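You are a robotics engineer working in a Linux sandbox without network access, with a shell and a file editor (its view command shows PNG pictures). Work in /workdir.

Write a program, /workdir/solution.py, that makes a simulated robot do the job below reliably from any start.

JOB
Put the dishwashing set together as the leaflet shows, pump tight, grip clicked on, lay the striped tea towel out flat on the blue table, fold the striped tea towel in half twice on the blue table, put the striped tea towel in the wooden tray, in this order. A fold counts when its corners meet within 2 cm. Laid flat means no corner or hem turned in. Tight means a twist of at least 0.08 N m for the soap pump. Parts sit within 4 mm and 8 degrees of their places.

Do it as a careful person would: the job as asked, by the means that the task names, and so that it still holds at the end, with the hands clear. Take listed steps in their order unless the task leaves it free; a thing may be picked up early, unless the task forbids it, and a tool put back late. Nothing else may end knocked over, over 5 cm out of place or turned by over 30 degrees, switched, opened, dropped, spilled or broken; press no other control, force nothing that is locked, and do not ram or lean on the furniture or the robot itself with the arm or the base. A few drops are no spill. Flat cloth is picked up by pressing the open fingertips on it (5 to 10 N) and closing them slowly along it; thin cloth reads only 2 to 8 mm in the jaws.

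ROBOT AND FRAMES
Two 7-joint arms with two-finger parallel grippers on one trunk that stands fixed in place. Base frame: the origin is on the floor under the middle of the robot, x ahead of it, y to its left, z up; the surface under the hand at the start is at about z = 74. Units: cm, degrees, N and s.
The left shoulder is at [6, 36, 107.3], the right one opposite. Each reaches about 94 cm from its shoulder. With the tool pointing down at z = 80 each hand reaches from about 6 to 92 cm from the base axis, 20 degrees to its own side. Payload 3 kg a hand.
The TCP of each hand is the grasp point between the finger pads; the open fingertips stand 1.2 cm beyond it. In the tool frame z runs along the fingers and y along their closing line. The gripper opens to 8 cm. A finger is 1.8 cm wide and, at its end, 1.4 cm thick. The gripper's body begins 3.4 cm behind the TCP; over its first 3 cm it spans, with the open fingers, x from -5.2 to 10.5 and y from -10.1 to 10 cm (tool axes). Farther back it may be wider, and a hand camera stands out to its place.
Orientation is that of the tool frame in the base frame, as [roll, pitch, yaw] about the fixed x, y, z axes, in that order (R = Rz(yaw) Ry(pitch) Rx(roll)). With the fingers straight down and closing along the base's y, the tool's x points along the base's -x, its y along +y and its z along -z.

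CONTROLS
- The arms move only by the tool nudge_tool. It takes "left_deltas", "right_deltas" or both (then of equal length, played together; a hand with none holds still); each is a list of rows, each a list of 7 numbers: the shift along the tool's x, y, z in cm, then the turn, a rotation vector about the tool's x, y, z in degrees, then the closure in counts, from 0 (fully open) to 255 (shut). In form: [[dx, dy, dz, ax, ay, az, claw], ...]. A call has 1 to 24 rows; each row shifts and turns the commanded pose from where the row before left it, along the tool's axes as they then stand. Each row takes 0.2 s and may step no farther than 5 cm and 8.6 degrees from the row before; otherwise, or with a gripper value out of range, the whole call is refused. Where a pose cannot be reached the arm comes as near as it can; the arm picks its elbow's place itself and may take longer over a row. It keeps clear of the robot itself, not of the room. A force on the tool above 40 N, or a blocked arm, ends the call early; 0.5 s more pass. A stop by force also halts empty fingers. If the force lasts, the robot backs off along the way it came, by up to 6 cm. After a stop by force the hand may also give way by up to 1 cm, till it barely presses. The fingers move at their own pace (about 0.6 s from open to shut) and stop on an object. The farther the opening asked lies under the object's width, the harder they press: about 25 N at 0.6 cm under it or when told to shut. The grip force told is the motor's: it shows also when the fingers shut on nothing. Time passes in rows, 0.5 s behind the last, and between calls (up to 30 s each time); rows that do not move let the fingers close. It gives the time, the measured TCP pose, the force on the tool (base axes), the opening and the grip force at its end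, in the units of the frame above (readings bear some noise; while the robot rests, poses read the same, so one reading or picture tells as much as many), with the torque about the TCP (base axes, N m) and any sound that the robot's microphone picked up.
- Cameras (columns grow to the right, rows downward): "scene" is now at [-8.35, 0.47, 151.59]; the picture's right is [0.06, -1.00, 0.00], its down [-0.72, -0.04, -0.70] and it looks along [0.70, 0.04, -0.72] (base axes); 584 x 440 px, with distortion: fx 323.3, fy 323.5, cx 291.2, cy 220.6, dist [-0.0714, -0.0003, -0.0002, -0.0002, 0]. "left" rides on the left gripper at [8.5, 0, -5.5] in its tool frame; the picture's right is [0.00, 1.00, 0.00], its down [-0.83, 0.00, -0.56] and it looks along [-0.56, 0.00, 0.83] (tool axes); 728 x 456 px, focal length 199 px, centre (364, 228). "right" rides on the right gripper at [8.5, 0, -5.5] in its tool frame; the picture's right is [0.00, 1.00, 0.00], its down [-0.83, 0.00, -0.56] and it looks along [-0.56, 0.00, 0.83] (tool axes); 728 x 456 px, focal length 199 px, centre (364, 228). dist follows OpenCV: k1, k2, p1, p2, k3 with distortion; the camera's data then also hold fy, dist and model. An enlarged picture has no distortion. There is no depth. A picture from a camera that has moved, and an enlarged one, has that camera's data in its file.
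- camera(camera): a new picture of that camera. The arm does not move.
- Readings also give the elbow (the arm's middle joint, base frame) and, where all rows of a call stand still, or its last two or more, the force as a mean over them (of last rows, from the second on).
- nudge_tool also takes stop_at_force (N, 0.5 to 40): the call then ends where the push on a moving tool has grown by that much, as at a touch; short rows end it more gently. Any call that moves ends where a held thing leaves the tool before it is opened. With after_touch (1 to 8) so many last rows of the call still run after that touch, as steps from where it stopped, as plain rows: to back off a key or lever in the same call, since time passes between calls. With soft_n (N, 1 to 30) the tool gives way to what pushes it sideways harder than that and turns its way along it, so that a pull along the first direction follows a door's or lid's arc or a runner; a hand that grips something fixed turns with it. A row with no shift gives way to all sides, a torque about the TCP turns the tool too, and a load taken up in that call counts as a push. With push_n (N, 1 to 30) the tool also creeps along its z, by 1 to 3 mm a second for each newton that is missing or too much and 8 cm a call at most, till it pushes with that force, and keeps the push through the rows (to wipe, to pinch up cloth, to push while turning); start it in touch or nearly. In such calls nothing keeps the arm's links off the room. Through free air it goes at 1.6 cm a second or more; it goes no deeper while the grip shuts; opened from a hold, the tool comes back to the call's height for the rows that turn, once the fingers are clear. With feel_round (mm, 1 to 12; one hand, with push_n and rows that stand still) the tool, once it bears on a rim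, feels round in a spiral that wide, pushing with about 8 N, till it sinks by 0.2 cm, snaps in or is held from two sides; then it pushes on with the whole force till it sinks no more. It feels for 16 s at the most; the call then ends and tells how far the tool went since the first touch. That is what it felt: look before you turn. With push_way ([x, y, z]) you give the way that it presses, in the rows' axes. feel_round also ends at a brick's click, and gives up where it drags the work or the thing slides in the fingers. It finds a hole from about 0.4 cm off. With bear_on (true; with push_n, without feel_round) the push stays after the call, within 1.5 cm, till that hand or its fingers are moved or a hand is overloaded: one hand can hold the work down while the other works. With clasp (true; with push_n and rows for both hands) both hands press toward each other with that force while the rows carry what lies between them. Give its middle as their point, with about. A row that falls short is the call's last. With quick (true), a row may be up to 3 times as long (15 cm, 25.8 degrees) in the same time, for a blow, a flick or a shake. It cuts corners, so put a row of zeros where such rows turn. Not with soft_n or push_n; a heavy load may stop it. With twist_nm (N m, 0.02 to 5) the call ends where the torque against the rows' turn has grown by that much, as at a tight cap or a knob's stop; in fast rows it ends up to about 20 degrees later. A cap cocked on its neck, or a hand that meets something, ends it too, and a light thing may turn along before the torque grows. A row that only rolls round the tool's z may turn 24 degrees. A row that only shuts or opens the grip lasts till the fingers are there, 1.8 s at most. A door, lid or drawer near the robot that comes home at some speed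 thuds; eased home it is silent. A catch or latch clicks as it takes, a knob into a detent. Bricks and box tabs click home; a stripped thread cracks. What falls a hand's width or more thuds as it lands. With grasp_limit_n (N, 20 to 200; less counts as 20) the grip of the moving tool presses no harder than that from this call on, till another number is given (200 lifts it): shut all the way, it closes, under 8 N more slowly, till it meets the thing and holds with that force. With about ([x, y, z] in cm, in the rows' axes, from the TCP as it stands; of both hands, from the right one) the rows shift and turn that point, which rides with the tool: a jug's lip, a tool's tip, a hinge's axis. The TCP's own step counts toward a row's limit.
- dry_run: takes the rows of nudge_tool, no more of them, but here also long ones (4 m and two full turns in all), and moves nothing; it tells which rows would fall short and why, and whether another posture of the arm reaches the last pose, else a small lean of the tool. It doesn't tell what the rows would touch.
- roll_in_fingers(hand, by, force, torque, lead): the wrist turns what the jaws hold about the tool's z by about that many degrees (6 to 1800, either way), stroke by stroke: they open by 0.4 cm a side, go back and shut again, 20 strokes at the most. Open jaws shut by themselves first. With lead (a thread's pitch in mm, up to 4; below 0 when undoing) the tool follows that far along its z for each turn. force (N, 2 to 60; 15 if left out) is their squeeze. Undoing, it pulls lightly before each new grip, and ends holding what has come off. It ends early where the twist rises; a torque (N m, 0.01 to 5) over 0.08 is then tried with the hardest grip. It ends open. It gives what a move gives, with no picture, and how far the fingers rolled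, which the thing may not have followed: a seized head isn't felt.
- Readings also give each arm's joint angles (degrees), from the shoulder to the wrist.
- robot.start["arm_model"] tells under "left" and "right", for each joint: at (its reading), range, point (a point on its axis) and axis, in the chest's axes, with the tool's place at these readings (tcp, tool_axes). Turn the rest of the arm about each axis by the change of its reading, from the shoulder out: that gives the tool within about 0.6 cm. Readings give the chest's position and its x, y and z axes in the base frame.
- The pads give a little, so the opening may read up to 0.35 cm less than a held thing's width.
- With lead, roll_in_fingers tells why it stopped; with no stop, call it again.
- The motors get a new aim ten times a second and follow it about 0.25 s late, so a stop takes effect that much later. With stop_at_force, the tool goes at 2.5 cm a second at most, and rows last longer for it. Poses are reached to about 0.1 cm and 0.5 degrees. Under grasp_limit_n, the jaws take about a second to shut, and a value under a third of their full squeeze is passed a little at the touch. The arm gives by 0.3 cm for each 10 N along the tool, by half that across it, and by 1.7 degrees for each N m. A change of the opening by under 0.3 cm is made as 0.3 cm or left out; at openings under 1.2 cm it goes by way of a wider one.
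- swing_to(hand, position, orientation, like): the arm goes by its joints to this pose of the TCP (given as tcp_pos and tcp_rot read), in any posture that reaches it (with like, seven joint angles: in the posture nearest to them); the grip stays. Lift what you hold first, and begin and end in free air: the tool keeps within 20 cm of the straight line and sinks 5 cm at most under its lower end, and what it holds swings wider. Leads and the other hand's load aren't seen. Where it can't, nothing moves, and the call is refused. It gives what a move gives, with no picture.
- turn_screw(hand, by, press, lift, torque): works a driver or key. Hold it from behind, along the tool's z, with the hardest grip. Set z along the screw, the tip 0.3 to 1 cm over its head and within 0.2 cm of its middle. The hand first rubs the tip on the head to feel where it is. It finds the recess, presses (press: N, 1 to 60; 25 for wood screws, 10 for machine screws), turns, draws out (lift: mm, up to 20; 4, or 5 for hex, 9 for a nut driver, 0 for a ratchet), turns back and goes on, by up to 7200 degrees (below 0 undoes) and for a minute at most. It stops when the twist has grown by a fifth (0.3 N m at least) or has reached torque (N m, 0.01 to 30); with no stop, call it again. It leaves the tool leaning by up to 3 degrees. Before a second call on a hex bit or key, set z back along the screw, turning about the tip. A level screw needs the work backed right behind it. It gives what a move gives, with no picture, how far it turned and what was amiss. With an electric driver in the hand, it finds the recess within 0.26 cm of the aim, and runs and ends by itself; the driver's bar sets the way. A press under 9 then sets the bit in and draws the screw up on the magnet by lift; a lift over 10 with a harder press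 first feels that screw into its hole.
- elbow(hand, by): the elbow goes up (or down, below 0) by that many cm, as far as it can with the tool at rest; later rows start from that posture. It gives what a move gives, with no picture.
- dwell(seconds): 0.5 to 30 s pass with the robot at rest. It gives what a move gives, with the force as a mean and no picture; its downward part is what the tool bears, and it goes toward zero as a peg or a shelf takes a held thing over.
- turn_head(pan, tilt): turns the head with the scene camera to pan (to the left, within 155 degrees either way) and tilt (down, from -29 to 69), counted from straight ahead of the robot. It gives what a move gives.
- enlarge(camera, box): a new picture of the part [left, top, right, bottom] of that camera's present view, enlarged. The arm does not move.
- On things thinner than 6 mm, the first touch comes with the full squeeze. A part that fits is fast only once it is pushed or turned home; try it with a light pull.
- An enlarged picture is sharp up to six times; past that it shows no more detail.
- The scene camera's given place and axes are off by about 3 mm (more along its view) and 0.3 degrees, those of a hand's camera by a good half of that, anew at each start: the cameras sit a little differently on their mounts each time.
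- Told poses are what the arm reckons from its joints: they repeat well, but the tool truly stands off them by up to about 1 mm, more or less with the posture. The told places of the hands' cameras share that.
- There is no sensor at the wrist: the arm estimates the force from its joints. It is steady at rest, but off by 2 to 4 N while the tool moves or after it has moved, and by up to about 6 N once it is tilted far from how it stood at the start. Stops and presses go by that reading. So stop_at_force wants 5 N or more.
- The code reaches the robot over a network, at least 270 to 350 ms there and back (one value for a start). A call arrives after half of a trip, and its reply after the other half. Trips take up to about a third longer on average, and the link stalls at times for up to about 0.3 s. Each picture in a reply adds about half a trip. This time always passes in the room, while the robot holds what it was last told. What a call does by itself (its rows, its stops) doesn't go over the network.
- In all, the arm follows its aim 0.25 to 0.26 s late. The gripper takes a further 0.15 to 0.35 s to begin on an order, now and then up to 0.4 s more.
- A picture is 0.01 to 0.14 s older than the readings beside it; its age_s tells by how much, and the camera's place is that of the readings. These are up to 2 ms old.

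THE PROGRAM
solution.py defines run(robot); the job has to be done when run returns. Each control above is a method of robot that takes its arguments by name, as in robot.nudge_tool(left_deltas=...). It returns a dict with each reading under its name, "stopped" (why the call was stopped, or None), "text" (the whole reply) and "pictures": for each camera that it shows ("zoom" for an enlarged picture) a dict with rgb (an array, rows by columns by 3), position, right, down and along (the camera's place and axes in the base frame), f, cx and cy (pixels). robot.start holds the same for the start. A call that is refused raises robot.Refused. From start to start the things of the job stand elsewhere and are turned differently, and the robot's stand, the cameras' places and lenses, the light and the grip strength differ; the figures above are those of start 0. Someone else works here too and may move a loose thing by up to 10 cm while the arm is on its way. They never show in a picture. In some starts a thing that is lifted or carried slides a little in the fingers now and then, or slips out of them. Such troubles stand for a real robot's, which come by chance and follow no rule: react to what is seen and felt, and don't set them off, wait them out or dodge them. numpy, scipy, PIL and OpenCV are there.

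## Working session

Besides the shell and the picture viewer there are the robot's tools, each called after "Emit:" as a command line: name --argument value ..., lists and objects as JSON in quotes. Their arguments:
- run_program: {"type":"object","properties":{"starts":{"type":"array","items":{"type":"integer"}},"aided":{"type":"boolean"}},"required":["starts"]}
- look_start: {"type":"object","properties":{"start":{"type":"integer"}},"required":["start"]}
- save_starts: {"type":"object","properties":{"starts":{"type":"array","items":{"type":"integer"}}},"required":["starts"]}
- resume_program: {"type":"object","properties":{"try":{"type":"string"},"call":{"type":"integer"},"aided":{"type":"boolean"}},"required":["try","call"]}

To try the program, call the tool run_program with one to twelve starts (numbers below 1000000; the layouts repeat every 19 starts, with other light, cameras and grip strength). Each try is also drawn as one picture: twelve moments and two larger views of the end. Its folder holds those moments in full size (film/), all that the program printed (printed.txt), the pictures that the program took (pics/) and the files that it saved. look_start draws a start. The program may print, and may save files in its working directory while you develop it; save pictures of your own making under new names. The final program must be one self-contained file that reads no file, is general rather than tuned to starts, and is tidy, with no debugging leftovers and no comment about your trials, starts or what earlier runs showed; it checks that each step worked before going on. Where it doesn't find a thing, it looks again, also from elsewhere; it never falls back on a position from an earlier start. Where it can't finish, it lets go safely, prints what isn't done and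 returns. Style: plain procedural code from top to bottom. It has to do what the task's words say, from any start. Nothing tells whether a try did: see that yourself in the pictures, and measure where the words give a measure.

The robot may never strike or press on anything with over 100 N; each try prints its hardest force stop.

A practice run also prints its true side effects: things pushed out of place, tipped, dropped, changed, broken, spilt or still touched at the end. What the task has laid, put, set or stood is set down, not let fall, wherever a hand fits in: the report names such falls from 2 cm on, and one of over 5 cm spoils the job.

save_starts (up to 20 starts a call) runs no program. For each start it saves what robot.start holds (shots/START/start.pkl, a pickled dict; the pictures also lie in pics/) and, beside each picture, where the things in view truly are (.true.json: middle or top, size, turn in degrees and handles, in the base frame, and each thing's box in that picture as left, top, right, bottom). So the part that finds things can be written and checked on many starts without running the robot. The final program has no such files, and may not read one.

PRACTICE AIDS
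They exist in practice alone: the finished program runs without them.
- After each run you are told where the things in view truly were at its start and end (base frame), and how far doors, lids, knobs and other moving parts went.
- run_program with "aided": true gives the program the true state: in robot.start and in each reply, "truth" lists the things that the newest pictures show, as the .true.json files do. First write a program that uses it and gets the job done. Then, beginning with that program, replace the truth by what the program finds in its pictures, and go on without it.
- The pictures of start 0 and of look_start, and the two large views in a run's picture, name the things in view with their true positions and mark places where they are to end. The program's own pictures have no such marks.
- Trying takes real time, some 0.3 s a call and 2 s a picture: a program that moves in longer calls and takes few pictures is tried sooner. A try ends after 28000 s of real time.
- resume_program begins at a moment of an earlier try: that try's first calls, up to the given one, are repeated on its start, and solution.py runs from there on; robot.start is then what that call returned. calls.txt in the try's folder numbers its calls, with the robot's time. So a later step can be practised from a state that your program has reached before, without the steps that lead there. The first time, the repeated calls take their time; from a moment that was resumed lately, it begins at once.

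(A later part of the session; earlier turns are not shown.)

```bash
cd /workdir; cat dev/aid.py dev/towel.py dev/x.py dev/e23.py src/l_run.py
```

```text
NAMES={'stoneware organizer':'organizer','drain insert':'insert','amber soap bottle':'bottle','brush cup':'cup','dish soap cake':'cake','pot brush head':'brush head','pot brush grip':'brush grip','pump stand':'stand'}
def tr(name): return [t for t in state['reading']['truth'] if t['name']==name]
def brief(t): return (t['centre'],t['yaw'],t['tilt'])
def show(tag,h='left'):
    r=state['reading']; n=pose_numbers(h,tool(h))
    print(tag,'t',r['t'],np.round(n,2).tolist(),'F',r[h+'_contact_force'],'T',r[h+'_ft_torque'],'w',r[h+'_grip_width'],r[h+'_gripper_force'],r['stopped'] or '',[l for l in r['text'].split('\n') if 'sound' in l or 'heard' in l or 'felt' in l] or '')
def joints(h='left'): return state['reading'][h+'_joint angles']
def zoom_box(c,P,rad,W,H):
    u,v=project(c,P); z=(np.array(P)-c['position'])@c['along']
    hh=min(max(c['f']*rad/z,H/12),H/2); hw=hh*W/H
    u=np.clip(u,hw,W-hw); v=np.clip(v,hh,H-hh)
    return [int(b) for b in (u-hw,v-hh,u+hw,v+hh)]
def zoom_hand(h,P,rad):
    T=tool(h); R=T[:3,:3]
    c=dict(position=apply(T,[8.5,0,-5.5]),right=R@[0,1,0],down=R@[-.827,0,-.562],along=R@[-.562,0,.827],f=198.9,cx=364,cy=228)
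    return state['robot'].enlarge(camera=h,box=zoom_box(c,P,rad,728,456))['pictures']['zoom']
def zoom_scene(P,rad):
    c={k:np.array(v) for k,v in state['scene'].items() if k in('position','right','down','along','f','cx','cy')}
    return state['robot'].enlarge(camera='scene',box=zoom_box(c,P,rad,584,440))['pictures']['zoom']
def aided_world():
    W=world['things']; W.clear(); pads=[]
    for t in state['reading']['truth']:
        if t['name'] in NAMES: W[NAMES[t['name']]]=shift(*t['centre'][:2],t['foot_top_z'][0])@turn(z=t['yaw'])
        if t['name']=='scouring pad': pads.append(shift(*t['centre'][:2],t['foot_top_z'][0])@turn(z=t['yaw']))
        if t['name']=='leaflet':
            F=shift(*t['centre'][:2],74)@turn(z=t['yaw'])
            world['fixed']=apply(F,[[a,-9.65+s*.4,s] for a in np.arange(-21,21.1,1.) for s in np.arange(0,26.6,1.)])
        if t['name']=='striped tea towel':
            c=np.array(t['corners'])[:,:2]; m=c.mean(0)
            world['towel']=np.array([[*(m+(a+(b-a)*s-m)*k),74+h] for a,b in zip(c,np.roll(c,1,0)) for s in np.linspace(0,1,12) for k,h in ((1,1),(1,3),(.7,5),(.3,7))])
    if len(pads)==2: W['pink pad'],W['blue pad']=pads
    for t in tr('soap pump'): state['pump']=t
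def begin(robot):
    state['robot']=robot; state['reading']=robot.start
    if 'scene' in robot.start.get('pictures',{}): state['scene']=robot.start['pictures']['scene']
    for h in ('left','right'):
        state['claw'][h]=claw_for(opening(h)) if robot.start[h+'_gripper_force']<5 else 255
TRUE={v:k for k,v in NAMES.items()}; TRUE.update({'pink pad':'scouring pad','blue pad':'scouring pad','pump':'soap pump','tray':'wooden tray'})
VERB={'find':0,'recheck':0,'plan':0,'grip':0,'above':0}
def truth_of(name,frame):
    c=middle_of(name,frame); T=[t for t in state['reading'].get('truth',[]) if t['name']==TRUE.get(name) and 'centre' in t]
    return (min(T,key=lambda t:np.linalg.norm(c-t['centre'])),c) if T else (None,c)
def err(name,frame):
    if frame is None: return 'none'
    t,c=truth_of(name,frame)
    if t is None: return '@'+fmt(c)
    e=c-t['centre']; s='e'+fmt(e@tool('left')[:3,:3])
    if name in('organizer','insert','pink pad','blue pad'): s+=' y%.1f'%wrap(heading(frame[:,0])-t['yaw'],360 if name=='organizer' else 180)
    if t['tilt']>1 : s+=' tilt%d/%d'%(t['tilt'],np.degrees(np.arccos(np.clip(frame[2,2],-1,1))))
    return s
def fmt(a,n=2): return '['+' '.join('%.*f'%(n,x) for x in np.ravel(a))+']'
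LOG=open('log.txt','w')
def say(*a):
    LOG.write('%6.1f '%state['reading']['t']+' '.join(str(x) for x in a)+'\n'); LOG.flush()
def sounds():
    r=state['reading']; return {k:v for k,v in r.items() if 'sound' in k or 'heard' in k or 'felt' in k or 'feel' in k} or ''
def note(kind,*a):
    r=state['reading']
    if kind in('find','recheck','target'): say(kind,a[0],'%.2f'%a[1],err(a[0],a[2]))
    elif kind=='way':
        if a[0]<0.3 or a[1]: say(kind,'%.1f'%a[0],a[1])
    elif kind=='calibrate': say(kind,fmt(a[0][2:]),fmt(a[1],3))
    elif kind=='plan': say(kind,a[0],'%.2f'%a[1],*[fmt(pose_numbers('left',p),0) for p in a[2:]])
    elif kind=='verify': say(kind,a[0],'%.2f'%a[1],err(a[0],a[2]),'off',fmt(a[3]),'lean %.2f %.0f'%a[4:])
    elif kind=='grip': say(kind,a[0],opening('left'),r['left_gripper_force'],'q',fmt(joints(),0))
    elif kind=='held':
        name,kept,score,d=a; H=tool('left'); say(kind,name,'w',opening('left'),'kin',err(name,H@state['held']),'%.2f %.2f slide %.2f'%(kept,score,d))
    elif kind in('above','lowered','seated','feel'):
        t,_=truth_of(a[0],world['things'][a[0]] if kind=='seated' else tool('left')@state['held']); o=tr('stoneware organizer'); rel=''
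        if t and o: rel=fmt(apply(inverse(shift(*o[0]['centre'][:2],74)@turn(z=o[0]['yaw'])),t['centre']))+' yaw %d tilt %d'%(t['yaw']-o[0]['yaw'],t['tilt'])
        say(kind,a[0],*['%.2f'%x for x in a[1:]],rel,'F',r['left_contact_force'],(r['stopped'] or '')[:50])
    else: say(kind,*a)
_command=command
def command(name,**k):
    r=_command(name,**k)
    extra=[l for l in r.get('text','').split('\n') if any(w in l for w in('sound','heard','click','thud','crack','left the','short'))]
    if extra or (r.get('stopped') and 'stop_at_force' not in k): say('   !',name,(r.get('stopped') or '')[:130],[e[:150] for e in extra if not e.startswith('stopped')])
    return r
import time
def tow():
    t=tr('striped tea towel')
    return (' '.join(fmt(c,1) for c in t[0]['own_corners'])+' open %s top %s D %.2f'%(t[0]['lies_open'],t[0]['top_z'],max(np.linalg.norm(np.subtract(a,b)) for a in t[0]['own_corners'] for b in t[0]['own_corners']))) if t else ''
NCH=[0]
def drawchart(view,ch,tips,half=(22,34),s=8):
    P=cloth_points(ch); c=(P.min(0)+P.max(0))/2
    G=floor_grid((c[0]-half[0],c[0]+half[0]),(c[1]-half[1],c[1]+half[1]),1/s)[::-1,::-1][:2*half[0]*s,:2*half[1]*s]+[0,0,.2]
    im=sample(view['rgb'][:,:,::-1].copy(),project(view,G),cv2.BORDER_CONSTANT)
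    px=lambda p:(int((c[1]-p[1]+half[1])*s),int((c[0]-p[0]+half[0])*s))
    for p in rim_points(ch)[::2]: cv2.circle(im,px(p),0,(255,0,0),-1)
    for t in tips:
        if t.score<.25: cv2.circle(im,px(t.place),3,(120,0,120),-1); continue
        col=(0,0,255) if t.score>CORNER_LIKE else (120,0,120)
        cv2.line(im,px(t.place),px(t.place+4*t.long),col,2); cv2.line(im,px(t.place),px(t.place+2*t.short),col,1)
        cv2.putText(im,'%d%s'%(100*t.score,'WY'[t.yellow]),px(t.place),0,.55,(0,0,0),2,cv2.LINE_AA)
    for t in tr('striped tea towel'):
        for k,q in enumerate(t['own_corners']): cv2.putText(im,str(k),(px(q)[0]-5,px(q)[1]+5),0,.55,(0,255,0),2)
    cv2.putText(im,'#%d t%d'%(NCH[0],state['reading']['t']),(3,16),0,.55,(255,255,255),1)
    cv2.imwrite('chart%02d.jpg'%NCH[0],im); NCH[0]+=1
_note=note
def note(kind,*a):
    if kind=='chart':
        say('chart #%d'%NCH[0],'area %.2f'%(a[1].cloth.sum()*CELL**2/LENGTH/WIDTH),tow()); drawchart(*a[:3])
    elif kind=='pressed': say(kind,*['%s z%.2f F%.1f'%(h[0],tool(h)[2,3],state['reading'][h+'_contact_force'][2]) for h in a])
    elif kind=='pinch': say(kind,*[opening(h) for h in a],tow())
    elif kind=='layers': say(kind,*a,tow())
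    elif kind=='ridge':
        say(kind,a[0],opening('left'),opening('right'),'z%.2f'%tool('left')[2,3],tow()); v=look('left',apply(tool('left'),[1.5,0,0.3]),5)
        cv2.imwrite('snap%03d.jpg'%NS[0],cv2.resize(v['rgb'][:,:,::-1],(480,300),interpolation=cv2.INTER_AREA)); NS[0]+=1
    elif kind=='span': say(kind,'%.1f'%a[0],state['reading']['left_contact_force'],state['reading']['right_contact_force'],tow())
    else: _note(kind,*a)
def true_world(T):
    t=[t.get('centre') or t['top'] for t in T if t['name'] in('tray','wooden tray')][0]; W=world['things']; W.clear()
    world['table']=(t[0]-20.1,t[0]+39.9),(t[1]-23,t[1]+97); W['tray']=shift(t[0],t[1],74); world['tray rim']=t[1]+11
    for t in T:
        if t['name']=='leaflet': W['leaflet']=shift(*t['centre'][:2],74)@turn(z=t['yaw']+90)@shift(x=-9.65)
        if t['name']=='pump stand': W['stand']=shift(*t['centre'][:2],74)@turn(z=t['yaw'])
def fresh_lenses():
    P={c:state['robot'].camera(camera=c) for c in('scene','left','right')}
    state['reading']=dict(state['reading'],pictures={c:P[c]['pictures'][c] for c in P}); learn_lenses()
    return [t for c in P for t in P[c]['truth']]
def clear_table():
    """dev only: throws the parts off to the left"""
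    play({hand: between(hand, tool(hand), PARKED[hand], count=24) for hand in PARKED})
    T=state['robot'].camera(camera='scene')['truth']; true_world(T); ty=world['things']['tray'][1,3]; f=world['table'][0][0]
    L=[t for t in T if t['name'] in TRUE.values() and t['name'] not in('wooden tray','pump stand') and (t['centre'][1]-ty<68 or 'organ' in t['name'])]
    for t in sorted(L,key=lambda t:-t['centre'][2]):
        c=np.array(t['centre']); yaw=t['yaw']; z=max(2*c[2]-74-1.8,75.5)
        if 'organ' in t['name']: c[:2]+=2.1*turn(z=yaw)[:2,0]; yaw+=90; z=76.6
        if 'pad' in t['name']: z=78
        if 'pump' in t['name']: z=76
        yaw=wrap(yaw+45,180)-45
        state['claw']['left']=claw_for(4 if 'organ' in t['name'] else 7.5)
        move('left',reaching('left',np.r_[c[:2],96],yaw),reaching('left',np.r_[c[:2],z],yaw)); set_fingers('left',0)
        move('left',reaching('left',np.r_[c[:2],96],yaw),reaching('left',np.array([max(f-8,22),ty+112,96]),-20)); set_fingers('left',8)
def clear_parts():
    """dev only: throws the loose parts off to the left and pretends they are seated"""
    ty=world['things']['tray'][1,3]; f=world['table'][0][0]
    park('left'); T=state['robot'].camera(camera='scene')['truth']
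    for n in SEATS:
        t=truth_of(n,world['things'][n])[0] if 0 else None
    L=[t for t in T if t['name'] in TRUE.values() and t['name'] not in('wooden tray','pump stand','stoneware organizer') and t['centre'][1]-ty<70]
    for t in sorted(L,key=lambda t:-t['centre'][2]):
        c=np.array(t['centre']); yaw=t['yaw']; z=max(2*c[2]-74-1.8,75.5)
        if 'pad' in t['name']: z=78
        if 'pump' in t['name']: z=76
        yaw=wrap(yaw+45,180)-45
        state['claw']['left']=claw_for(7.5)
        try:
            move('left',reaching('left',np.r_[c[:2],96],yaw),reaching('left',np.r_[c[:2],z],yaw)); set_fingers('left',0)
            move('left',reaching('left',np.r_[c[:2],96],yaw),reaching('left',np.array([max(f-8,22),ty+112,96]),-20)); set_fingers('left',8)
        except Setback as e: say('clear',e)
    for n in SEATS: world['things'][n]=seat_of(n)
NS=[0]
def snap(tag=''):
    c=np.mean([tool(h)[:3,3] for h in holding],axis=0) if holding else spot(17,22)
    c[2]=74+(c[2]-74)*.45
    v=look('scene',c,26 if len(holding)!=1 else 22); im=cv2.resize(v['rgb'][:,:,::-1],(400,300),interpolation=cv2.INTER_AREA)
    cv2.putText(im,'s%d t%d %s'%(NS[0],state['reading']['t'],tag),(3,16),0,.55,(0,0,255),2); cv2.imwrite('snap%03d.jpg'%NS[0],im); NS[0]+=1
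_carry=carry_cloth
import sys
def carry_cloth(goals,step=4.0,**o):
    if state['reading']['t']>LIMIT[0]: raise TimeoutError
    _carry(goals,step,**o); who=sys._getframe(1).f_code.co_name
    miss=[np.linalg.norm(tool(h)[:3,3]-g[:3,3]) for h,g in goals.items()]
    if max(miss)>1 and not o: say('  miss',who,fmt(miss,1))
    if who in SNAP and step<=2.0 or (who=="lay_down" and "lay_down" in SNAP and step==2.5): snap(who); say("  at",*[fmt(tool(h)[:3,3],1) for h in goals],tow(),'q',*[fmt(joints(h)[:3],0) for h in goals])
_release=release
def release(*h,**k):
    _release(*h,**k); say('released',h,k,tow())
LIMIT=[1e9]
SNAP=[]
_see=see_towel
def see_towel(*a,**k):
    if state['reading']['t']>LIMIT[0]: raise TimeoutError
    return _see(*a,**k)
import traceback
def setup(robot,error):
    begin(robot); true_world(fresh_lenses()); lenses['left']['error']=np.array(error)
    say('table',world['table'],'leaflet',fmt(world['things']['leaflet'][:2,3],1) if 'leaflet' in world['things'] else None,tow())
def own(): return np.array(tr('striped tea towel')[0]['own_corners'])[:,:2]
def st(tag,*hands):
    r=state['reading']; say(tag,*['%s z%.2f F%s w%.2f'%(h[0],tool(h)[2,3],fmt(r[h+'_contact_force'],1),opening(h)) for h in hands],tow())
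def shot(tag='',c=None,r=30):
    if c is None: c=np.r_[own().mean(0),75]
    v=look('scene',c,r); im=cv2.resize(v['rgb'][:,:,::-1],(400,300),interpolation=cv2.INTER_AREA)
    cv2.putText(im,'s%d t%d %s'%(NS[0],state['reading']['t'],tag),(3,16),0,.55,(0,0,255),2); cv2.imwrite('snap%03d.jpg'%NS[0],im); NS[0]+=1
def touch(poses,width,force,n=6):
    for h,p in poses.items(): state['claw'][h]=claw_for(width)
    for h,p in poses.items():
        if np.linalg.norm(tool(h)[:3,3]-raised(p,6)[:3,3])>1: travel(h,raised(p,6))
    move_both({h:raised(p,0.8) for h,p in poses.items()},step=1.5)
    command('nudge_tool',**{h+'_deltas':[[0,0,0,0,0,0,state['claw'][h]]]*n for h in poses},push_n=force); st('pressed',*poses)
def drag(points,way,force=5,width=6):
    poses={h:plan_pinch(h,np.array(p,float),np.array([0,1.]),np.array([-1.,0])).pose for h,p in points.items()}
    touch(poses,width,force); n=int(np.linalg.norm(way)/0.8)+1
    command('nudge_tool',**{h+'_deltas':[[*map(float,poses[h][:3,:3].T@np.r_[way,0]/n),0,0,0,state['claw'][h]]]*n for h in poses},push_n=force); st('dragged',*poses)
    move_both({h:raised(tool(h),6) for h in poses},step=2); st('up',*poses)
def shut(slides,width,force,n):
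    command('nudge_tool',**{h+'_deltas':[[0,float(s/n),0,0,0,0,claw_for(w)] for w in np.linspace(width,0,n+1)[1:]] for h,s in slides.items()},push_n=force,grasp_limit_n=200)
    for h in slides: state['claw'][h]=255
    st('shut',*slides)
def go(goals,step=2.5):
    s=move_both(goals,step); st('go'+(' STOP '+s[:40] if s else ''),*goals)
def wipe_off(hands,way,width=4,length=6):
    for h in hands: state['claw'][h]=claw_for(width)
    go({h:shift(*(np.array(way)*length),0)@tool(h) for h in hands},1.0)
    go({h:raised(tool(h),8) for h in hands})
def step(f,*a):
    try: f(*a)
    except Exception: say('ERR',traceback.format_exc()[-700:])
def fold1(width=8):
    c=own(); right=c[c[:,1]<c[:,1].mean()].mean(0); left=c[c[:,1]>c[:,1].mean()].mean(0); e=unit(left-right); n=np.array([e[1],-e[0]])
    P={'left':plan_pinch('left',left-1.5*e,n,e).pose,'right':plan_pinch('right',right+1.5*e,n,-e).pose}
    touch(P,width,7); shut({h:0 for h in P},width,7,10); shot('shut')
    mid=(left+right)/2; end=np.array([world['table'][0][0]+22,mid[1]])
    at=lambda back,h:{k:shift(*(end-back*n-mid),h)@p for k,p in P.items()}
    go({h:raised(p,16) for h,p in P.items()}); shot('up')
    go(at(19,15)); go(at(4,2.5),2); shot('low'); go(at(0,1.0),1.5)
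    wipe_off(P,n); shot('fold1'); see_towel(); say(tr('striped tea towel'))
def fold2(width=8):
    c=np.array(tr('striped tea towel')[0]['corners'])[:,:2]; mid=c.mean(0); o=own()
    e=unit(o[o[:,1]>mid[1]].mean(0)-o[o[:,1]<mid[1]].mean(0)); mid+=e*((o.mean(0)-mid)@e)
    stand_back('left'); p=plan_pinch('right',mid,e,np.array([-1.,0])).pose
    touch({'right':p},width,7); shut({'right':0},width,7,10); shot('shut',r=20)
    go({'right':raised(p,12)}); shot('half',np.r_[mid,82],20)
    go({'right':raised(p,24)}); shot('up',np.r_[mid,86],18)
    at=lambda back,h:{'right':shift(*(-e*(12-back)),h)@p}
    go(at(27,22)); go(at(4,2.5),2); shot('low',np.r_[mid,76],18); go(at(0,1.3),1.5)
    wipe_off(['right'],-e); shot('fold2',np.r_[mid,75],18); see_towel(); say(tr('striped tea towel'))
def run(robot):
    setup(robot,[0.06,-0.03,-0.42]); world['things']['leaflet']=shift(80,23,74); world['towel']=np.zeros((0,3))
    VARIANT()
def second(tray=True):
    fold_along(see_towel('left',0.6)[0]); chart=see_towel('left',1.0)[0]; say(lies_folded(chart,WIDTH/2))
    if tray and np.ptp(own(),axis=0).max()<4:
        put_in_tray(chart); see_tray(); chart=see_towel('right',1.4)[0]; say(lies_folded(chart,WIDTH/2),over_tray(rim_points(chart),1.5).mean(),over_tray(rim_points(chart),0).mean())
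    say('DONE',tr('striped tea towel')); say(tr('wooden tray'))
# ---------------------------------------------------------------- the job

STEPS = {"set": "put the dishwashing set together", "flat": "lay the towel out flat", "fold": "fold the towel twice",
         "tray": "put the towel in the tray"}


def run(robot):
    state.update(robot=robot, reading=robot.start)
    done = set()
    try:
        survey()
        assemble()
        done.add("set")
        do_towel(done)
    except Setback as setback:
        print("Stopped:", setback)
    try:
        if holding:
            release(*holding)
        if state["hold"] and "set" not in done:
            free_hand()
        for hand in PARKED:
            stand_back(hand)
    except Setback as setback:
        print("The hands could not be parked:", setback)
    for step, words in STEPS.items():
        if step not in done:
            print("Not done:", words)
```

```bash
cd /workdir; cat src/i_cloth.py src/j_spread.py
```

```text
# ---------------------------------------------------------------- seeing the towel

LENGTH, WIDTH = 45.0, 31.0
STRIPE_PERIOD, YELLOW_WIDTH = WIDTH / 8, 1.55
CELL = 0.2
CORNER_LIKE = 0.5

# The table from above, in cells from an origin: where the towel lies, and where it is yellow.
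Chart = namedtuple("Chart", "origin cloth yellow")

# A tip of the towel's outline: how much it looks like a corner lying flat (0 to 1), the ways of its long and short
# edge, and whether its outermost stripe is yellow.
Tip = namedtuple("Tip", "place score long short yellow")


def cloth_coloured(view, pixels):
    _, red, blue = np.moveaxis(sample(view["shades"], pixels), -1, 0)
    return (red - blue > 0.19) & (np.abs(red - 0.12 + 0.2 * blue) < 0.1) & inside(view, pixels)


def chart_of(view, height=0.2):
    (front, back), (right, left) = world["table"]
    grid = floor_grid((front, back), (right, left), CELL) + [0, 0, height]
    pixels = project(view, grid)
    light, _, blue = np.moveaxis(sample(view["shades"], pixels), -1, 0)
    hidden, tray = (sample(silhouette(view, things).astype(np.float32), pixels) > 0.5
                    for things in (bodies("tray") + view["blockers"], [(MODELS["tray"], world["things"]["tray"])]))
    cloth = cloth_coloured(view, pixels) & ~hidden
    yellow = ndimage.binary_opening(cloth & (blue < -0.72))
    cloth &= (ndimage.distance_transform_edt(~yellow) < 4.5 / CELL) & (~tray | (light > -0.4) | (blue < -0.6))
    labels, count = ndimage.label(ndimage.binary_opening(ndimage.binary_closing(cloth, iterations=2), iterations=2))
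    largest = labels == 1 + np.bincount(labels[yellow], minlength=count + 2)[1:].argmax()
    cloth = ndimage.binary_fill_holes(ndimage.binary_closing(cloth) & ndimage.binary_dilation(largest, iterations=4))
    return Chart(np.array([front, right]), cloth, yellow & cloth)


def read(chart, layer, points):
    cells = np.rint((points - chart.origin) / CELL).astype(int)
    return layer[np.clip(cells[..., 0], 0, layer.shape[0] - 1), np.clip(cells[..., 1], 0, layer.shape[1] - 1)]


def cloth_points(chart):
    return chart.origin + CELL * np.argwhere(chart.cloth)


def rim_points(chart):
    contours = cv2.findContours(chart.cloth.astype(np.uint8), cv2.RETR_EXTERNAL, cv2.CHAIN_APPROX_NONE)[0]
    return chart.origin + CELL * max(contours, key=cv2.contourArea)[:, 0, ::-1]


def patch(firsts, seconds):
    return np.stack(np.meshgrid(firsts, seconds), -1).reshape(-1, 2)


def as_corner(chart, place):
    """The corner that best matches the chart about this place."""
    places = place + patch(*[np.arange(-0.8, 0.9, 0.2)] * 2)
    axes = np.array([turn(z=angle)[:2, :2].T * [[1], [side]] for angle in range(0, 360, 5) for side in (1, -1)])
    along, off = np.arange(0.4, 4.2, 0.6), [-0.45, -1.0]
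    inner = patch(along[::2], np.arange(0.35, 5.3, 0.45))

    def shown(layer, points):
        return read(chart, layer, places[:, None, None] + points @ axes)

    shape = (shown(chart.cloth, np.r_[patch(along, [0.35]), patch([0.35], along)]).mean(-1)
             * (1 - shown(chart.cloth, patch(along, off)).mean(-1)) * (1 - shown(chart.cloth, patch(off, along)).mean(-1)))
    yellow = shown(chart.yellow, inner)
    patterns = [(inner[:, 1] + lead) % STRIPE_PERIOD < YELLOW_WIDTH for lead in (YELLOW_WIDTH, 0)]
    scores = np.array([shape * (yellow[..., pattern].mean(-1) - yellow[..., ~pattern].mean(-1)) for pattern in patterns])
    colour, where, which = np.unravel_index(scores.argmax(), scores.shape)
    return Tip(places[where], scores.max(), *axes[which], bool(colour))


def tips_of(chart):
    """The pointed places of the towel's outline, the best corners first."""
    rim = rim_points(chart)
    share = read(chart, ndimage.gaussian_filter(chart.cloth.astype(float), 1.5 / CELL), rim)
    pointed = (share == ndimage.minimum_filter1d(share, int(4 / CELL), mode="wrap")) & (share < 0.42)
    return sorted((as_corner(chart, place) for place in rim[pointed]), key=lambda tip: -tip.score)


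def edge_run(chart, tip):
    """How far from the corner its long edge lies on top: so far its outermost stripe goes on unbroken."""
    steps = np.arange(1.5, LENGTH, 0.5)
    slope, bend = patch(np.arange(-0.25, 0.26, 0.02), np.arange(-0.012, 0.0121, 0.001)).T[..., None]
    points = tip.place + steps[:, None] * tip.long + (0.9 + slope * steps + bend * steps ** 2)[..., None] * tip.short
    same = read(chart, chart.yellow if tip.yellow else chart.cloth & ~chart.yellow, points)
    return 1.5 + 0.5 * np.cumprod(same[:, 1:] | same[:, :-1], axis=1).sum(1).max()


def leads_to(chart, tip, place):
    """Whether the tip is a corner whose long edge lies on top and runs to the place."""
    offset = place - tip.place
    return (tip.score > CORNER_LIKE and LENGTH - 11 < np.linalg.norm(offset) < LENGTH + 2 and unit(offset) @ tip.long > 0.85
            and edge_run(chart, tip) > LENGTH / 2)


def oblong(chart):
    """The corners of the smallest rectangle round the towel, in turn, the first two on a side along the stripes."""
    corners = cv2.boxPoints(cv2.minAreaRect(rim_points(chart).astype(np.float32))).astype(float)
    points = cloth_points(chart)
    changes = [(read(chart, chart.yellow, points) != read(chart, chart.yellow, points + unit(corners[k + 1] - corners[k]))).mean()
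               for k in (0, 1)]
    return np.roll(corners, -np.argmin(changes), axis=0)


def sides_of(corners):
    """The rectangle's size along and across the stripes."""
    return np.linalg.norm(np.diff(corners[:3], axis=0), axis=1)


def spans(chart, corners):
    """The towel's size at many places between the corners: along the first side, and across it."""
    sizes = []
    for first, second, third, fourth in (corners, np.roll(corners, -1, 0)):
        margin = 2 / np.linalg.norm(fourth - first)
        shares = np.linspace(margin, 1 - margin, 12)[:, None]
        starts, ends = first + shares * (fourth - first), second + shares * (third - second)
        steps = np.arange(-4, np.linalg.norm(second - first) + 4, 0.1)[:, None, None]
        sizes.append(0.1 * read(chart, chart.cloth, starts + steps * unit(ends - starts)).sum(0))
    return sizes


def flat_corners(chart, tips):
    """The towel's own corners, in the order of oblong, if it lies flat with no corner or hem turned in; else None."""
    clear = [tip for tip in tips if tip.score > 0.75]
    if len(clear) < 4:
        return None
    clear = [min(clear, key=lambda tip: np.linalg.norm(tip.place - corner)) for corner in oblong(chart)]
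    corners = np.array([tip.place for tip in clear])
    if sides_of(corners).min() < WIDTH / 2 or not clear[0].yellow == clear[1].yellow != clear[2].yellow == clear[3].yellow:
        return None
    lengths, widths = spans(chart, corners)
    note("flat", fmt(lengths, 1), fmt(widths, 1))
    return corners if lengths.min() > LENGTH - 1.6 and widths.min() > WIDTH - 1.4 else None


def lies_folded(chart, width):
    """Whether the towel is half as long as when flat and that wide, with its layers even."""
    corners = oblong(chart)
    lengths, widths = spans(chart, corners)
    note("folded", fmt(sides_of(corners), 1), fmt(lengths, 1), fmt(widths, 1))
    excess = sides_of(corners) - [LENGTH / 2, width]
    return excess.max() < 2.5 and np.median(lengths) > LENGTH / 2 - 2.5 and np.median(widths) > width - 2# ---------------------------------------------------------------- handling cloth

INSET = 1.2
HALF_FINGER = 0.7
CORNER_PINCH = 5.0
TOUCHING = TABLE + 1.3
OTHER = {"left": "right", "right": "left"}
INWARD = {"left": -90.0, "right": 90.0}

# A pinch: the tool's pose and the opening as the fingertips touch, and how far the hand slides along its y while
# they close. At an edge it slides so that the inner finger stands still and the outer one draws the hem in.
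Pinch = namedtuple("Pinch", "pose width slide camera_out")
holding = {}


def spot(depth, width, height=0.0):
    """The place so far behind the table's front edge, to the left of the tray's rim, and over the fingertips' touch."""
    return np.array([world["table"][0][0] + depth, world["tray rim"] + width, TOUCHING + height])


def over_tray(points, margin=0.0):
    """Which of the places lie within the tray's rim."""
    tray = world["things"]["tray"]
    return (np.abs((points - tray[:2, 3]) @ tray[:2, :2]) < np.add([14, 10.5], margin)).all(1)


def in_range(hand, pose):
    return 23 < arm_stretch(hand, pose) < 68


def leaning(hand, pose):
    """The pose, leaning from or to the shoulder as little as the arm needs to get there."""
    axis = np.cross([*unit(pose[:2, 3] - SHOULDERS[hand]), 0], [0, 0, 1])
    poses = [shift(*pose[:3, 3]) @ turn(*lean * axis) @ shift(*-pose[:3, 3]) @ pose for lean in sorted(range(-30, 72, 2), key=abs)]
    return next((pose for pose in poses if in_range(hand, pose)), poses[-1])


def reaching(hand, position, yaw):
    """The pose with the fingers down and that yaw, as nearly as the arm can."""
    twist = wrist_turn(hand, pointing_down(position, yaw))
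    return leaning(hand, pointing_down(position, yaw + np.clip(twist, -135, 135) - twist))


def hand_points(pose):
    shares = np.indices((5, 9, 4)).reshape(3, -1).T / [4, 8, 3]
    return apply(pose, np.concatenate([low + shares * np.subtract(high, low) for low, high in HAND_BOXES]))


def plan_pinch(hand, centre, closing, camera_side, width, slide=0.0, other=None, best_tilt=0.0):
    """A pinch about the centre with the fingers closing, and the hand sliding, that way; or None.

    The camera goes to its side if the wrist allows. The hand tilts as far as it has to for reach and for room.
    """
    points = obstacles() if other is None else np.r_[obstacles(), hand_points(other)]
    points = points[(points[:, 2] > TABLE + 0.8) & ~over_tray(points[:, :2])]
    sides = sorted((1, -1), key=lambda side: side * (closing[1] * camera_side[0] - closing[0] * camera_side[1]))
    for side in sides:
        for tilt in sorted(range(-18, 40, 3), key=lambda tilt: abs(tilt - best_tilt)):
            pose = pointing_down([*centre, TOUCHING], heading(side * closing) - 90, tilt)
            pose[:2, 3] -= 1.2 * pose[:2, 2]
            stops = pose, raised(pose, 5), pose @ shift(y=side * slide)
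            if (abs(wrist_turn(hand, pose)) < 142 and all(in_range(hand, stop) for stop in stops)
                    and min(clearance(stop, HAND_BOXES, points) for stop in stops) > 1
                    and clearance(pose, finger_boxes(0, width), points) > 0.2):
                return Pinch(pose, width, side * slide, side == sides[0])
    return None


def pinch_at_edge(hand, outer, inward, camera_side, width, other=None):
    """The pinch in which the outer fingertip starts at that place and draws the cloth inward; or None."""
    return plan_pinch(hand, outer + (width / 2 + HALF_FINGER) * inward, inward, camera_side, width, width / 2, other)


def pinch_at_tip(hand, chart, tip, other=None):
    """The pinch that takes the towel by this tip, with both fingertips on cloth; or None."""
    if tip.score > CORNER_LIKE:
        outer, inward, away = tip.place + INSET * (tip.long + tip.short), tip.short, -tip.long
    else:
        deep = chart.origin + CELL * np.argwhere(ndimage.binary_erosion(chart.cloth, iterations=int(1.8 / CELL)))
        distances = np.linalg.norm(deep - tip.place, axis=1)
        outer = deep[distances.argmin()]
        inward, away = unit(deep[distances < distances.min() + 7].mean(0) - outer), SHOULDERS[hand] - outer
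    return pinch_at_edge(hand, outer, inward, away, CORNER_PINCH, other)


def move_both(goals, step=4.0, **options):
    """Moves the hands together, each to its goal. Gives why they stopped early, or None."""
    count = max(len(between(hand, tool(hand), goal, step)) for hand, goal in goals.items())
    return play({hand: between(hand, tool(hand), goal, count=count) for hand, goal in goals.items()}, **options)


def press_along(shifts, widths, force):
    """Presses on the cloth while each hand moves by its shift, in the tool's axes, and the fingers go through the widths.

    Gives why that stopped early, or None.
    """
    rows = {hand + "_deltas": [[*map(float, np.divide(offset, len(widths))), 0, 0, 0, claw_for(width)] for width in widths]
            for hand, offset in shifts.items()}
    state["claw"].update(dict.fromkeys(shifts, claw_for(widths[-1])))
    return command("nudge_tool", **rows, push_n=force, grasp_limit_n=200)["stopped"]


def close_along(hand, goal, widths):
    """Takes the hand to the goal without pressing, while the fingers go through the widths. Gives why it stopped early, or None."""
    rows = rows_for(hand, between(hand, tool(hand), goal, count=len(widths)))
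    state["claw"][hand] = claw_for(widths[-1])
    rows = [[*row[:6], claw_for(width)] for row, width in zip(rows, widths)]
    return command("nudge_tool", **{hand + "_deltas": rows}, grasp_limit_n=200)["stopped"]


def press_on(poses, width, force):
    """Brings the fingertips, that far apart, down on the cloth till they press with the force."""
    for hand, pose in poses.items():
        state["claw"][hand] = claw_for(width)
        travel(hand, raised(pose, 7))
    move_both({hand: raised(pose, 2) for hand, pose in poses.items()}, step=2.0)
    move_both({hand: raised(pose, 0.2) for hand, pose in poses.items()}, step=0.6, stop_at_force=6)
    for _ in range(3):
        press_along(dict.fromkeys(poses, (0, 0, 0)), [width] * 4, force)
        if min(state["reading"][hand + "_contact_force"][2] for hand in poses) > force - 2.5:
            break
    note("pressed", *poses)


def take_hold(pinches, lift=3.0):
    """Presses the open fingertips on the cloth, closes them along it and lifts it a little.

    A pinch that has caught too little is smoothed out and made anew.
    """
    if not all(pinches.values()):
        raise Setback("the hands cannot get at the towel")
    holding.update(pinches)
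    hands, width = list(pinches), max(pinch.width for pinch in pinches.values())
    for force in (8, 10, 10):
        for hand, pinch in pinches.items():
            note("take", hand, fmt(pose_numbers(hand, pinch.pose), 1), pinch.slide, width)
        press_on({hand: pinch.pose for hand, pinch in pinches.items()}, width, force)
        if press_along({hand: (0, pinch.slide, 0) for hand, pinch in pinches.items()}, np.linspace(width, 0, 9)[1:], force):
            press_along(dict.fromkeys(pinches, (0, 0, 0)), [0] * 3, force)
        note("pinch", *pinches)
        pinches = {hand: pinch for hand, pinch in pinches.items() if opening(hand) < 0.15}
        if not pinches:
            return carry_cloth({hand: raised(tool(hand), lift) for hand in hands}, step=1.2)
        press_along({hand: (0, -0.8 * pinch.slide, 0) for hand, pinch in pinches.items()}, np.linspace(0, 0.8 * width, 6)[1:], 5)
        move_both({hand: raised(tool(hand), 4) for hand in pinches})
    raise Setback("the fingers got no good hold of the towel")


def carry_cloth(goals, step=4.0, **options):
    stopped = move_both(goals, step, **options)
    if any(opening(hand) < 0.1 for hand in goals) or (stopped and not options):
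        raise Setback(f"the towel slipped or was held fast: {stopped}")


def yaw_of(hand):
    return pose_numbers(hand, tool(hand))[3]


def lifted(hand, height):
    return reaching(hand, tool(hand)[:3, 3] + [0, 0, height], yaw_of(hand))


def release(*hands, wipe=(0, 0)):
    """Opens the fingers, moves them on by the wipe so that what they held falls that way, and lifts the hands."""
    for hand in hands:
        del holding[hand]
        state["claw"][hand] = claw_for(max(opening(hand), 3.5))
    play({hand: [tool(hand)] * 3 for hand in hands})
    if np.any(wipe):
        move_both({hand: shift(*wipe) @ tool(hand) for hand in hands}, step=1.0)
    move_both({hand: raised(tool(hand), 4) for hand in hands}, step=2.0)
    move_both({hand: lifted(hand, 8) for hand in hands})


def stand_back(hand):
    """Parks the hand, and untwists its arm."""
    pose = PARKED[hand]
    if np.linalg.norm(tool(hand)[:3, 3] - pose[:3, 3]) > 2:
        move(hand, lifted(hand, max(100 - tool(hand)[2, 3], 0)), pose)
    if abs(state["reading"][hand + "_joint angles"][2]) > 15:
        command("swing_to", hand=hand, position=pose[:3, 3].tolist(), like=UNTWISTED,
                orientation=Rotation.from_matrix(pose[:3, :3]).as_euler("xyz", degrees=True).tolist())


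def see_towel(hand="left", height=0.2):
    """Looks down on the towel with that hand: the left over the towel's place, the right over the tray; then elsewhere."""
    places = [("left", spot(17, 24)), ("right", spot(20, -11)), ("left", spot(17, 55)), ("right", spot(38, 10))]
    for hand, (x, y, _) in sorted(places, key=lambda place: place is not places[hand == "right"]):
        if hand in holding:
            continue
        if OTHER[hand] not in holding:
            stand_back(OTHER[hand])
        travel(hand, overhead(hand, x, y, 34))
        view = look(hand, [x, y, TABLE], 25)
        view["blockers"] += [(dict(solids=[box(*zip(*corners)) for corners in HAND_BOXES + finger_boxes(0, 1)]), tool(OTHER[hand]))]
        chart = chart_of(view, height)
        if chart.cloth.sum() * CELL ** 2 > 80:
            tips = tips_of(chart)
            note("chart", view, chart, tips)
            return chart, tips
    raise Setback("the towel was not seen")


# ---------------------------------------------------------------- laying the towel out

LEFT = LENGTH + 2.5
HANGING = WIDTH - INSET - HALF_FINGER - CORNER_PINCH


def string_out():
    """Lets the towel hang from the right hand, then draws it along the table, so that its lowest corner trails."""
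    carry_cloth({"right": lifted("right", 28)})
    for width, height in ((38, 54), (38, 50), (16, 30), (-12, 8)):
        carry_cloth({"right": reaching("right", spot(16, width, height), 60)}, step=3.0)


def side_by_side(depth, height, span):
    """The poses in which the hands hold the towel up along the table, the left one over its left edge."""
    poses = {}
    for hand, width in (("left", LEFT - INSET), ("right", LEFT - INSET - span)):
        yaw = INWARD[hand] if holding[hand].camera_out else -INWARD[hand]
        poses[hand] = reaching(hand, spot(depth, width, height), yaw)
    return poses


def stretch():
    """Lifts the towel by both pinches and draws it taut. Gives the span between the hands."""
    span = max(np.linalg.norm(tool("left")[:2, 3] - tool("right")[:2, 3]) - 4, 24)
    carry_cloth({hand: lifted(hand, 8) for hand in holding})
    carry_cloth(side_by_side(16, 38, span))
    carry_cloth(side_by_side(16, 38, np.hypot(LENGTH, WIDTH)), stop_at_force=6)
    span = np.linalg.norm(tool("left")[:3, 3] - tool("right")[:3, 3]) - 0.7
    note("span", span)
    carry_cloth(side_by_side(16, 38, span))
    return span


def lay_down(span, end):
    """Lays the hanging towel down by drawing it across the table, till the hands are at that depth."""
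    way = np.sign(end - 16)
    carry_cloth(side_by_side(16 - 14 * way, HANGING + 2, span))
    carry_cloth(side_by_side(16 + 11 * way, 4.5, span), step=2.5)
    carry_cloth(side_by_side(end, 4 + 0.7 * way, span), step=1.5)


def spread(span):
    """Lays the towel, held by a long edge, out flat.

    The held hem would end up tucked under. So it is let go past the table's front edge, where it falls open,
    and the towel is then drawn back under the fingertips.
    """
    lay_down(span, -0.5)
    release("left", "right")
    ends = {hand: plan_pinch(hand, spot(30, LEFT - width)[:2], np.array([0, 1]), np.array([-1, 0]), 6)
            for hand, width in (("left", 7), ("right", LENGTH - 7))}
    if not all(ends.values()):
        raise Setback("the hands have no room to draw the towel back")
    press_on({hand: shift(x=-12) @ end.pose for hand, end in ends.items()}, 6, 6)
    press_along({hand: 12 * end.pose[0, :3] for hand, end in ends.items()}, [6] * 15, 6)
    move_both({hand: raised(tool(hand), 8) for hand in ends}, step=2.0)


def take_first(hand, chart, tips):
    """Pinches the first of the tips that the hand can get at. Gives that tip."""
    other = tool(OTHER[hand]) if OTHER[hand] in holding else None
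    for tip in tips:
        pinch = pinch_at_tip(hand, chart, tip, other)
        if pinch:
            note("tip", fmt(tip.place, 1), "%.2f" % tip.score)
            if other is None:
                stand_back(OTHER[hand])
            take_hold({hand: pinch})
            return tip
    raise Setback(f"the {hand} hand cannot get at the towel")


def lay_by_edge(chart, tips):
    """If a long edge lies open from corner to corner, lays the towel anew by it. Gives whether one did."""
    edges = [(left, right) for left in tips for right in tips if left.place[1] > right.place[1] + 20 and left.yellow == right.yellow
             and leads_to(chart, left, right.place) and leads_to(chart, right, left.place)]
    for left, right in sorted(edges, key=lambda edge: -edge[0].score - edge[1].score):
        pinches = {"left": pinch_at_tip("left", chart, left), "right": pinch_at_tip("right", chart, right)}
        if all(pinches.values()):
            take_hold(pinches)
            spread(stretch())
            return True
    return False


def open_out(chart, tips):
    """Takes a corner, finds the other end of its long edge, and lays the towel out by both."""
    first = take_first("right", chart, sorted(tips, key=lambda tip: -tip.score - 0.004 * tip.place[1]))
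    single = first.score > 0.7 and opening("right") < 0.36
    string_out()
    way = -np.sign(np.linalg.det([first.long, first.short]))
    for attempt in range(3 if single else 0):
        chart, tips = see_towel()
        held = tool("right")[:2, 3]
        ends = sorted((tip for tip in tips if np.linalg.norm(tip.place - held) > 24),
                      key=lambda tip: -np.linalg.norm(tip.place - held) - 8 * tip.score - 50 * leads_to(chart, tip, held))
        take_first("left", chart, ends)
        span = stretch()
        if LENGTH - 6 < span < LENGTH - 0.5:
            return spread(span)
        lay_down(span, 16 + 12 * way * (-1) ** attempt)
        release("left")
    release("right")
```

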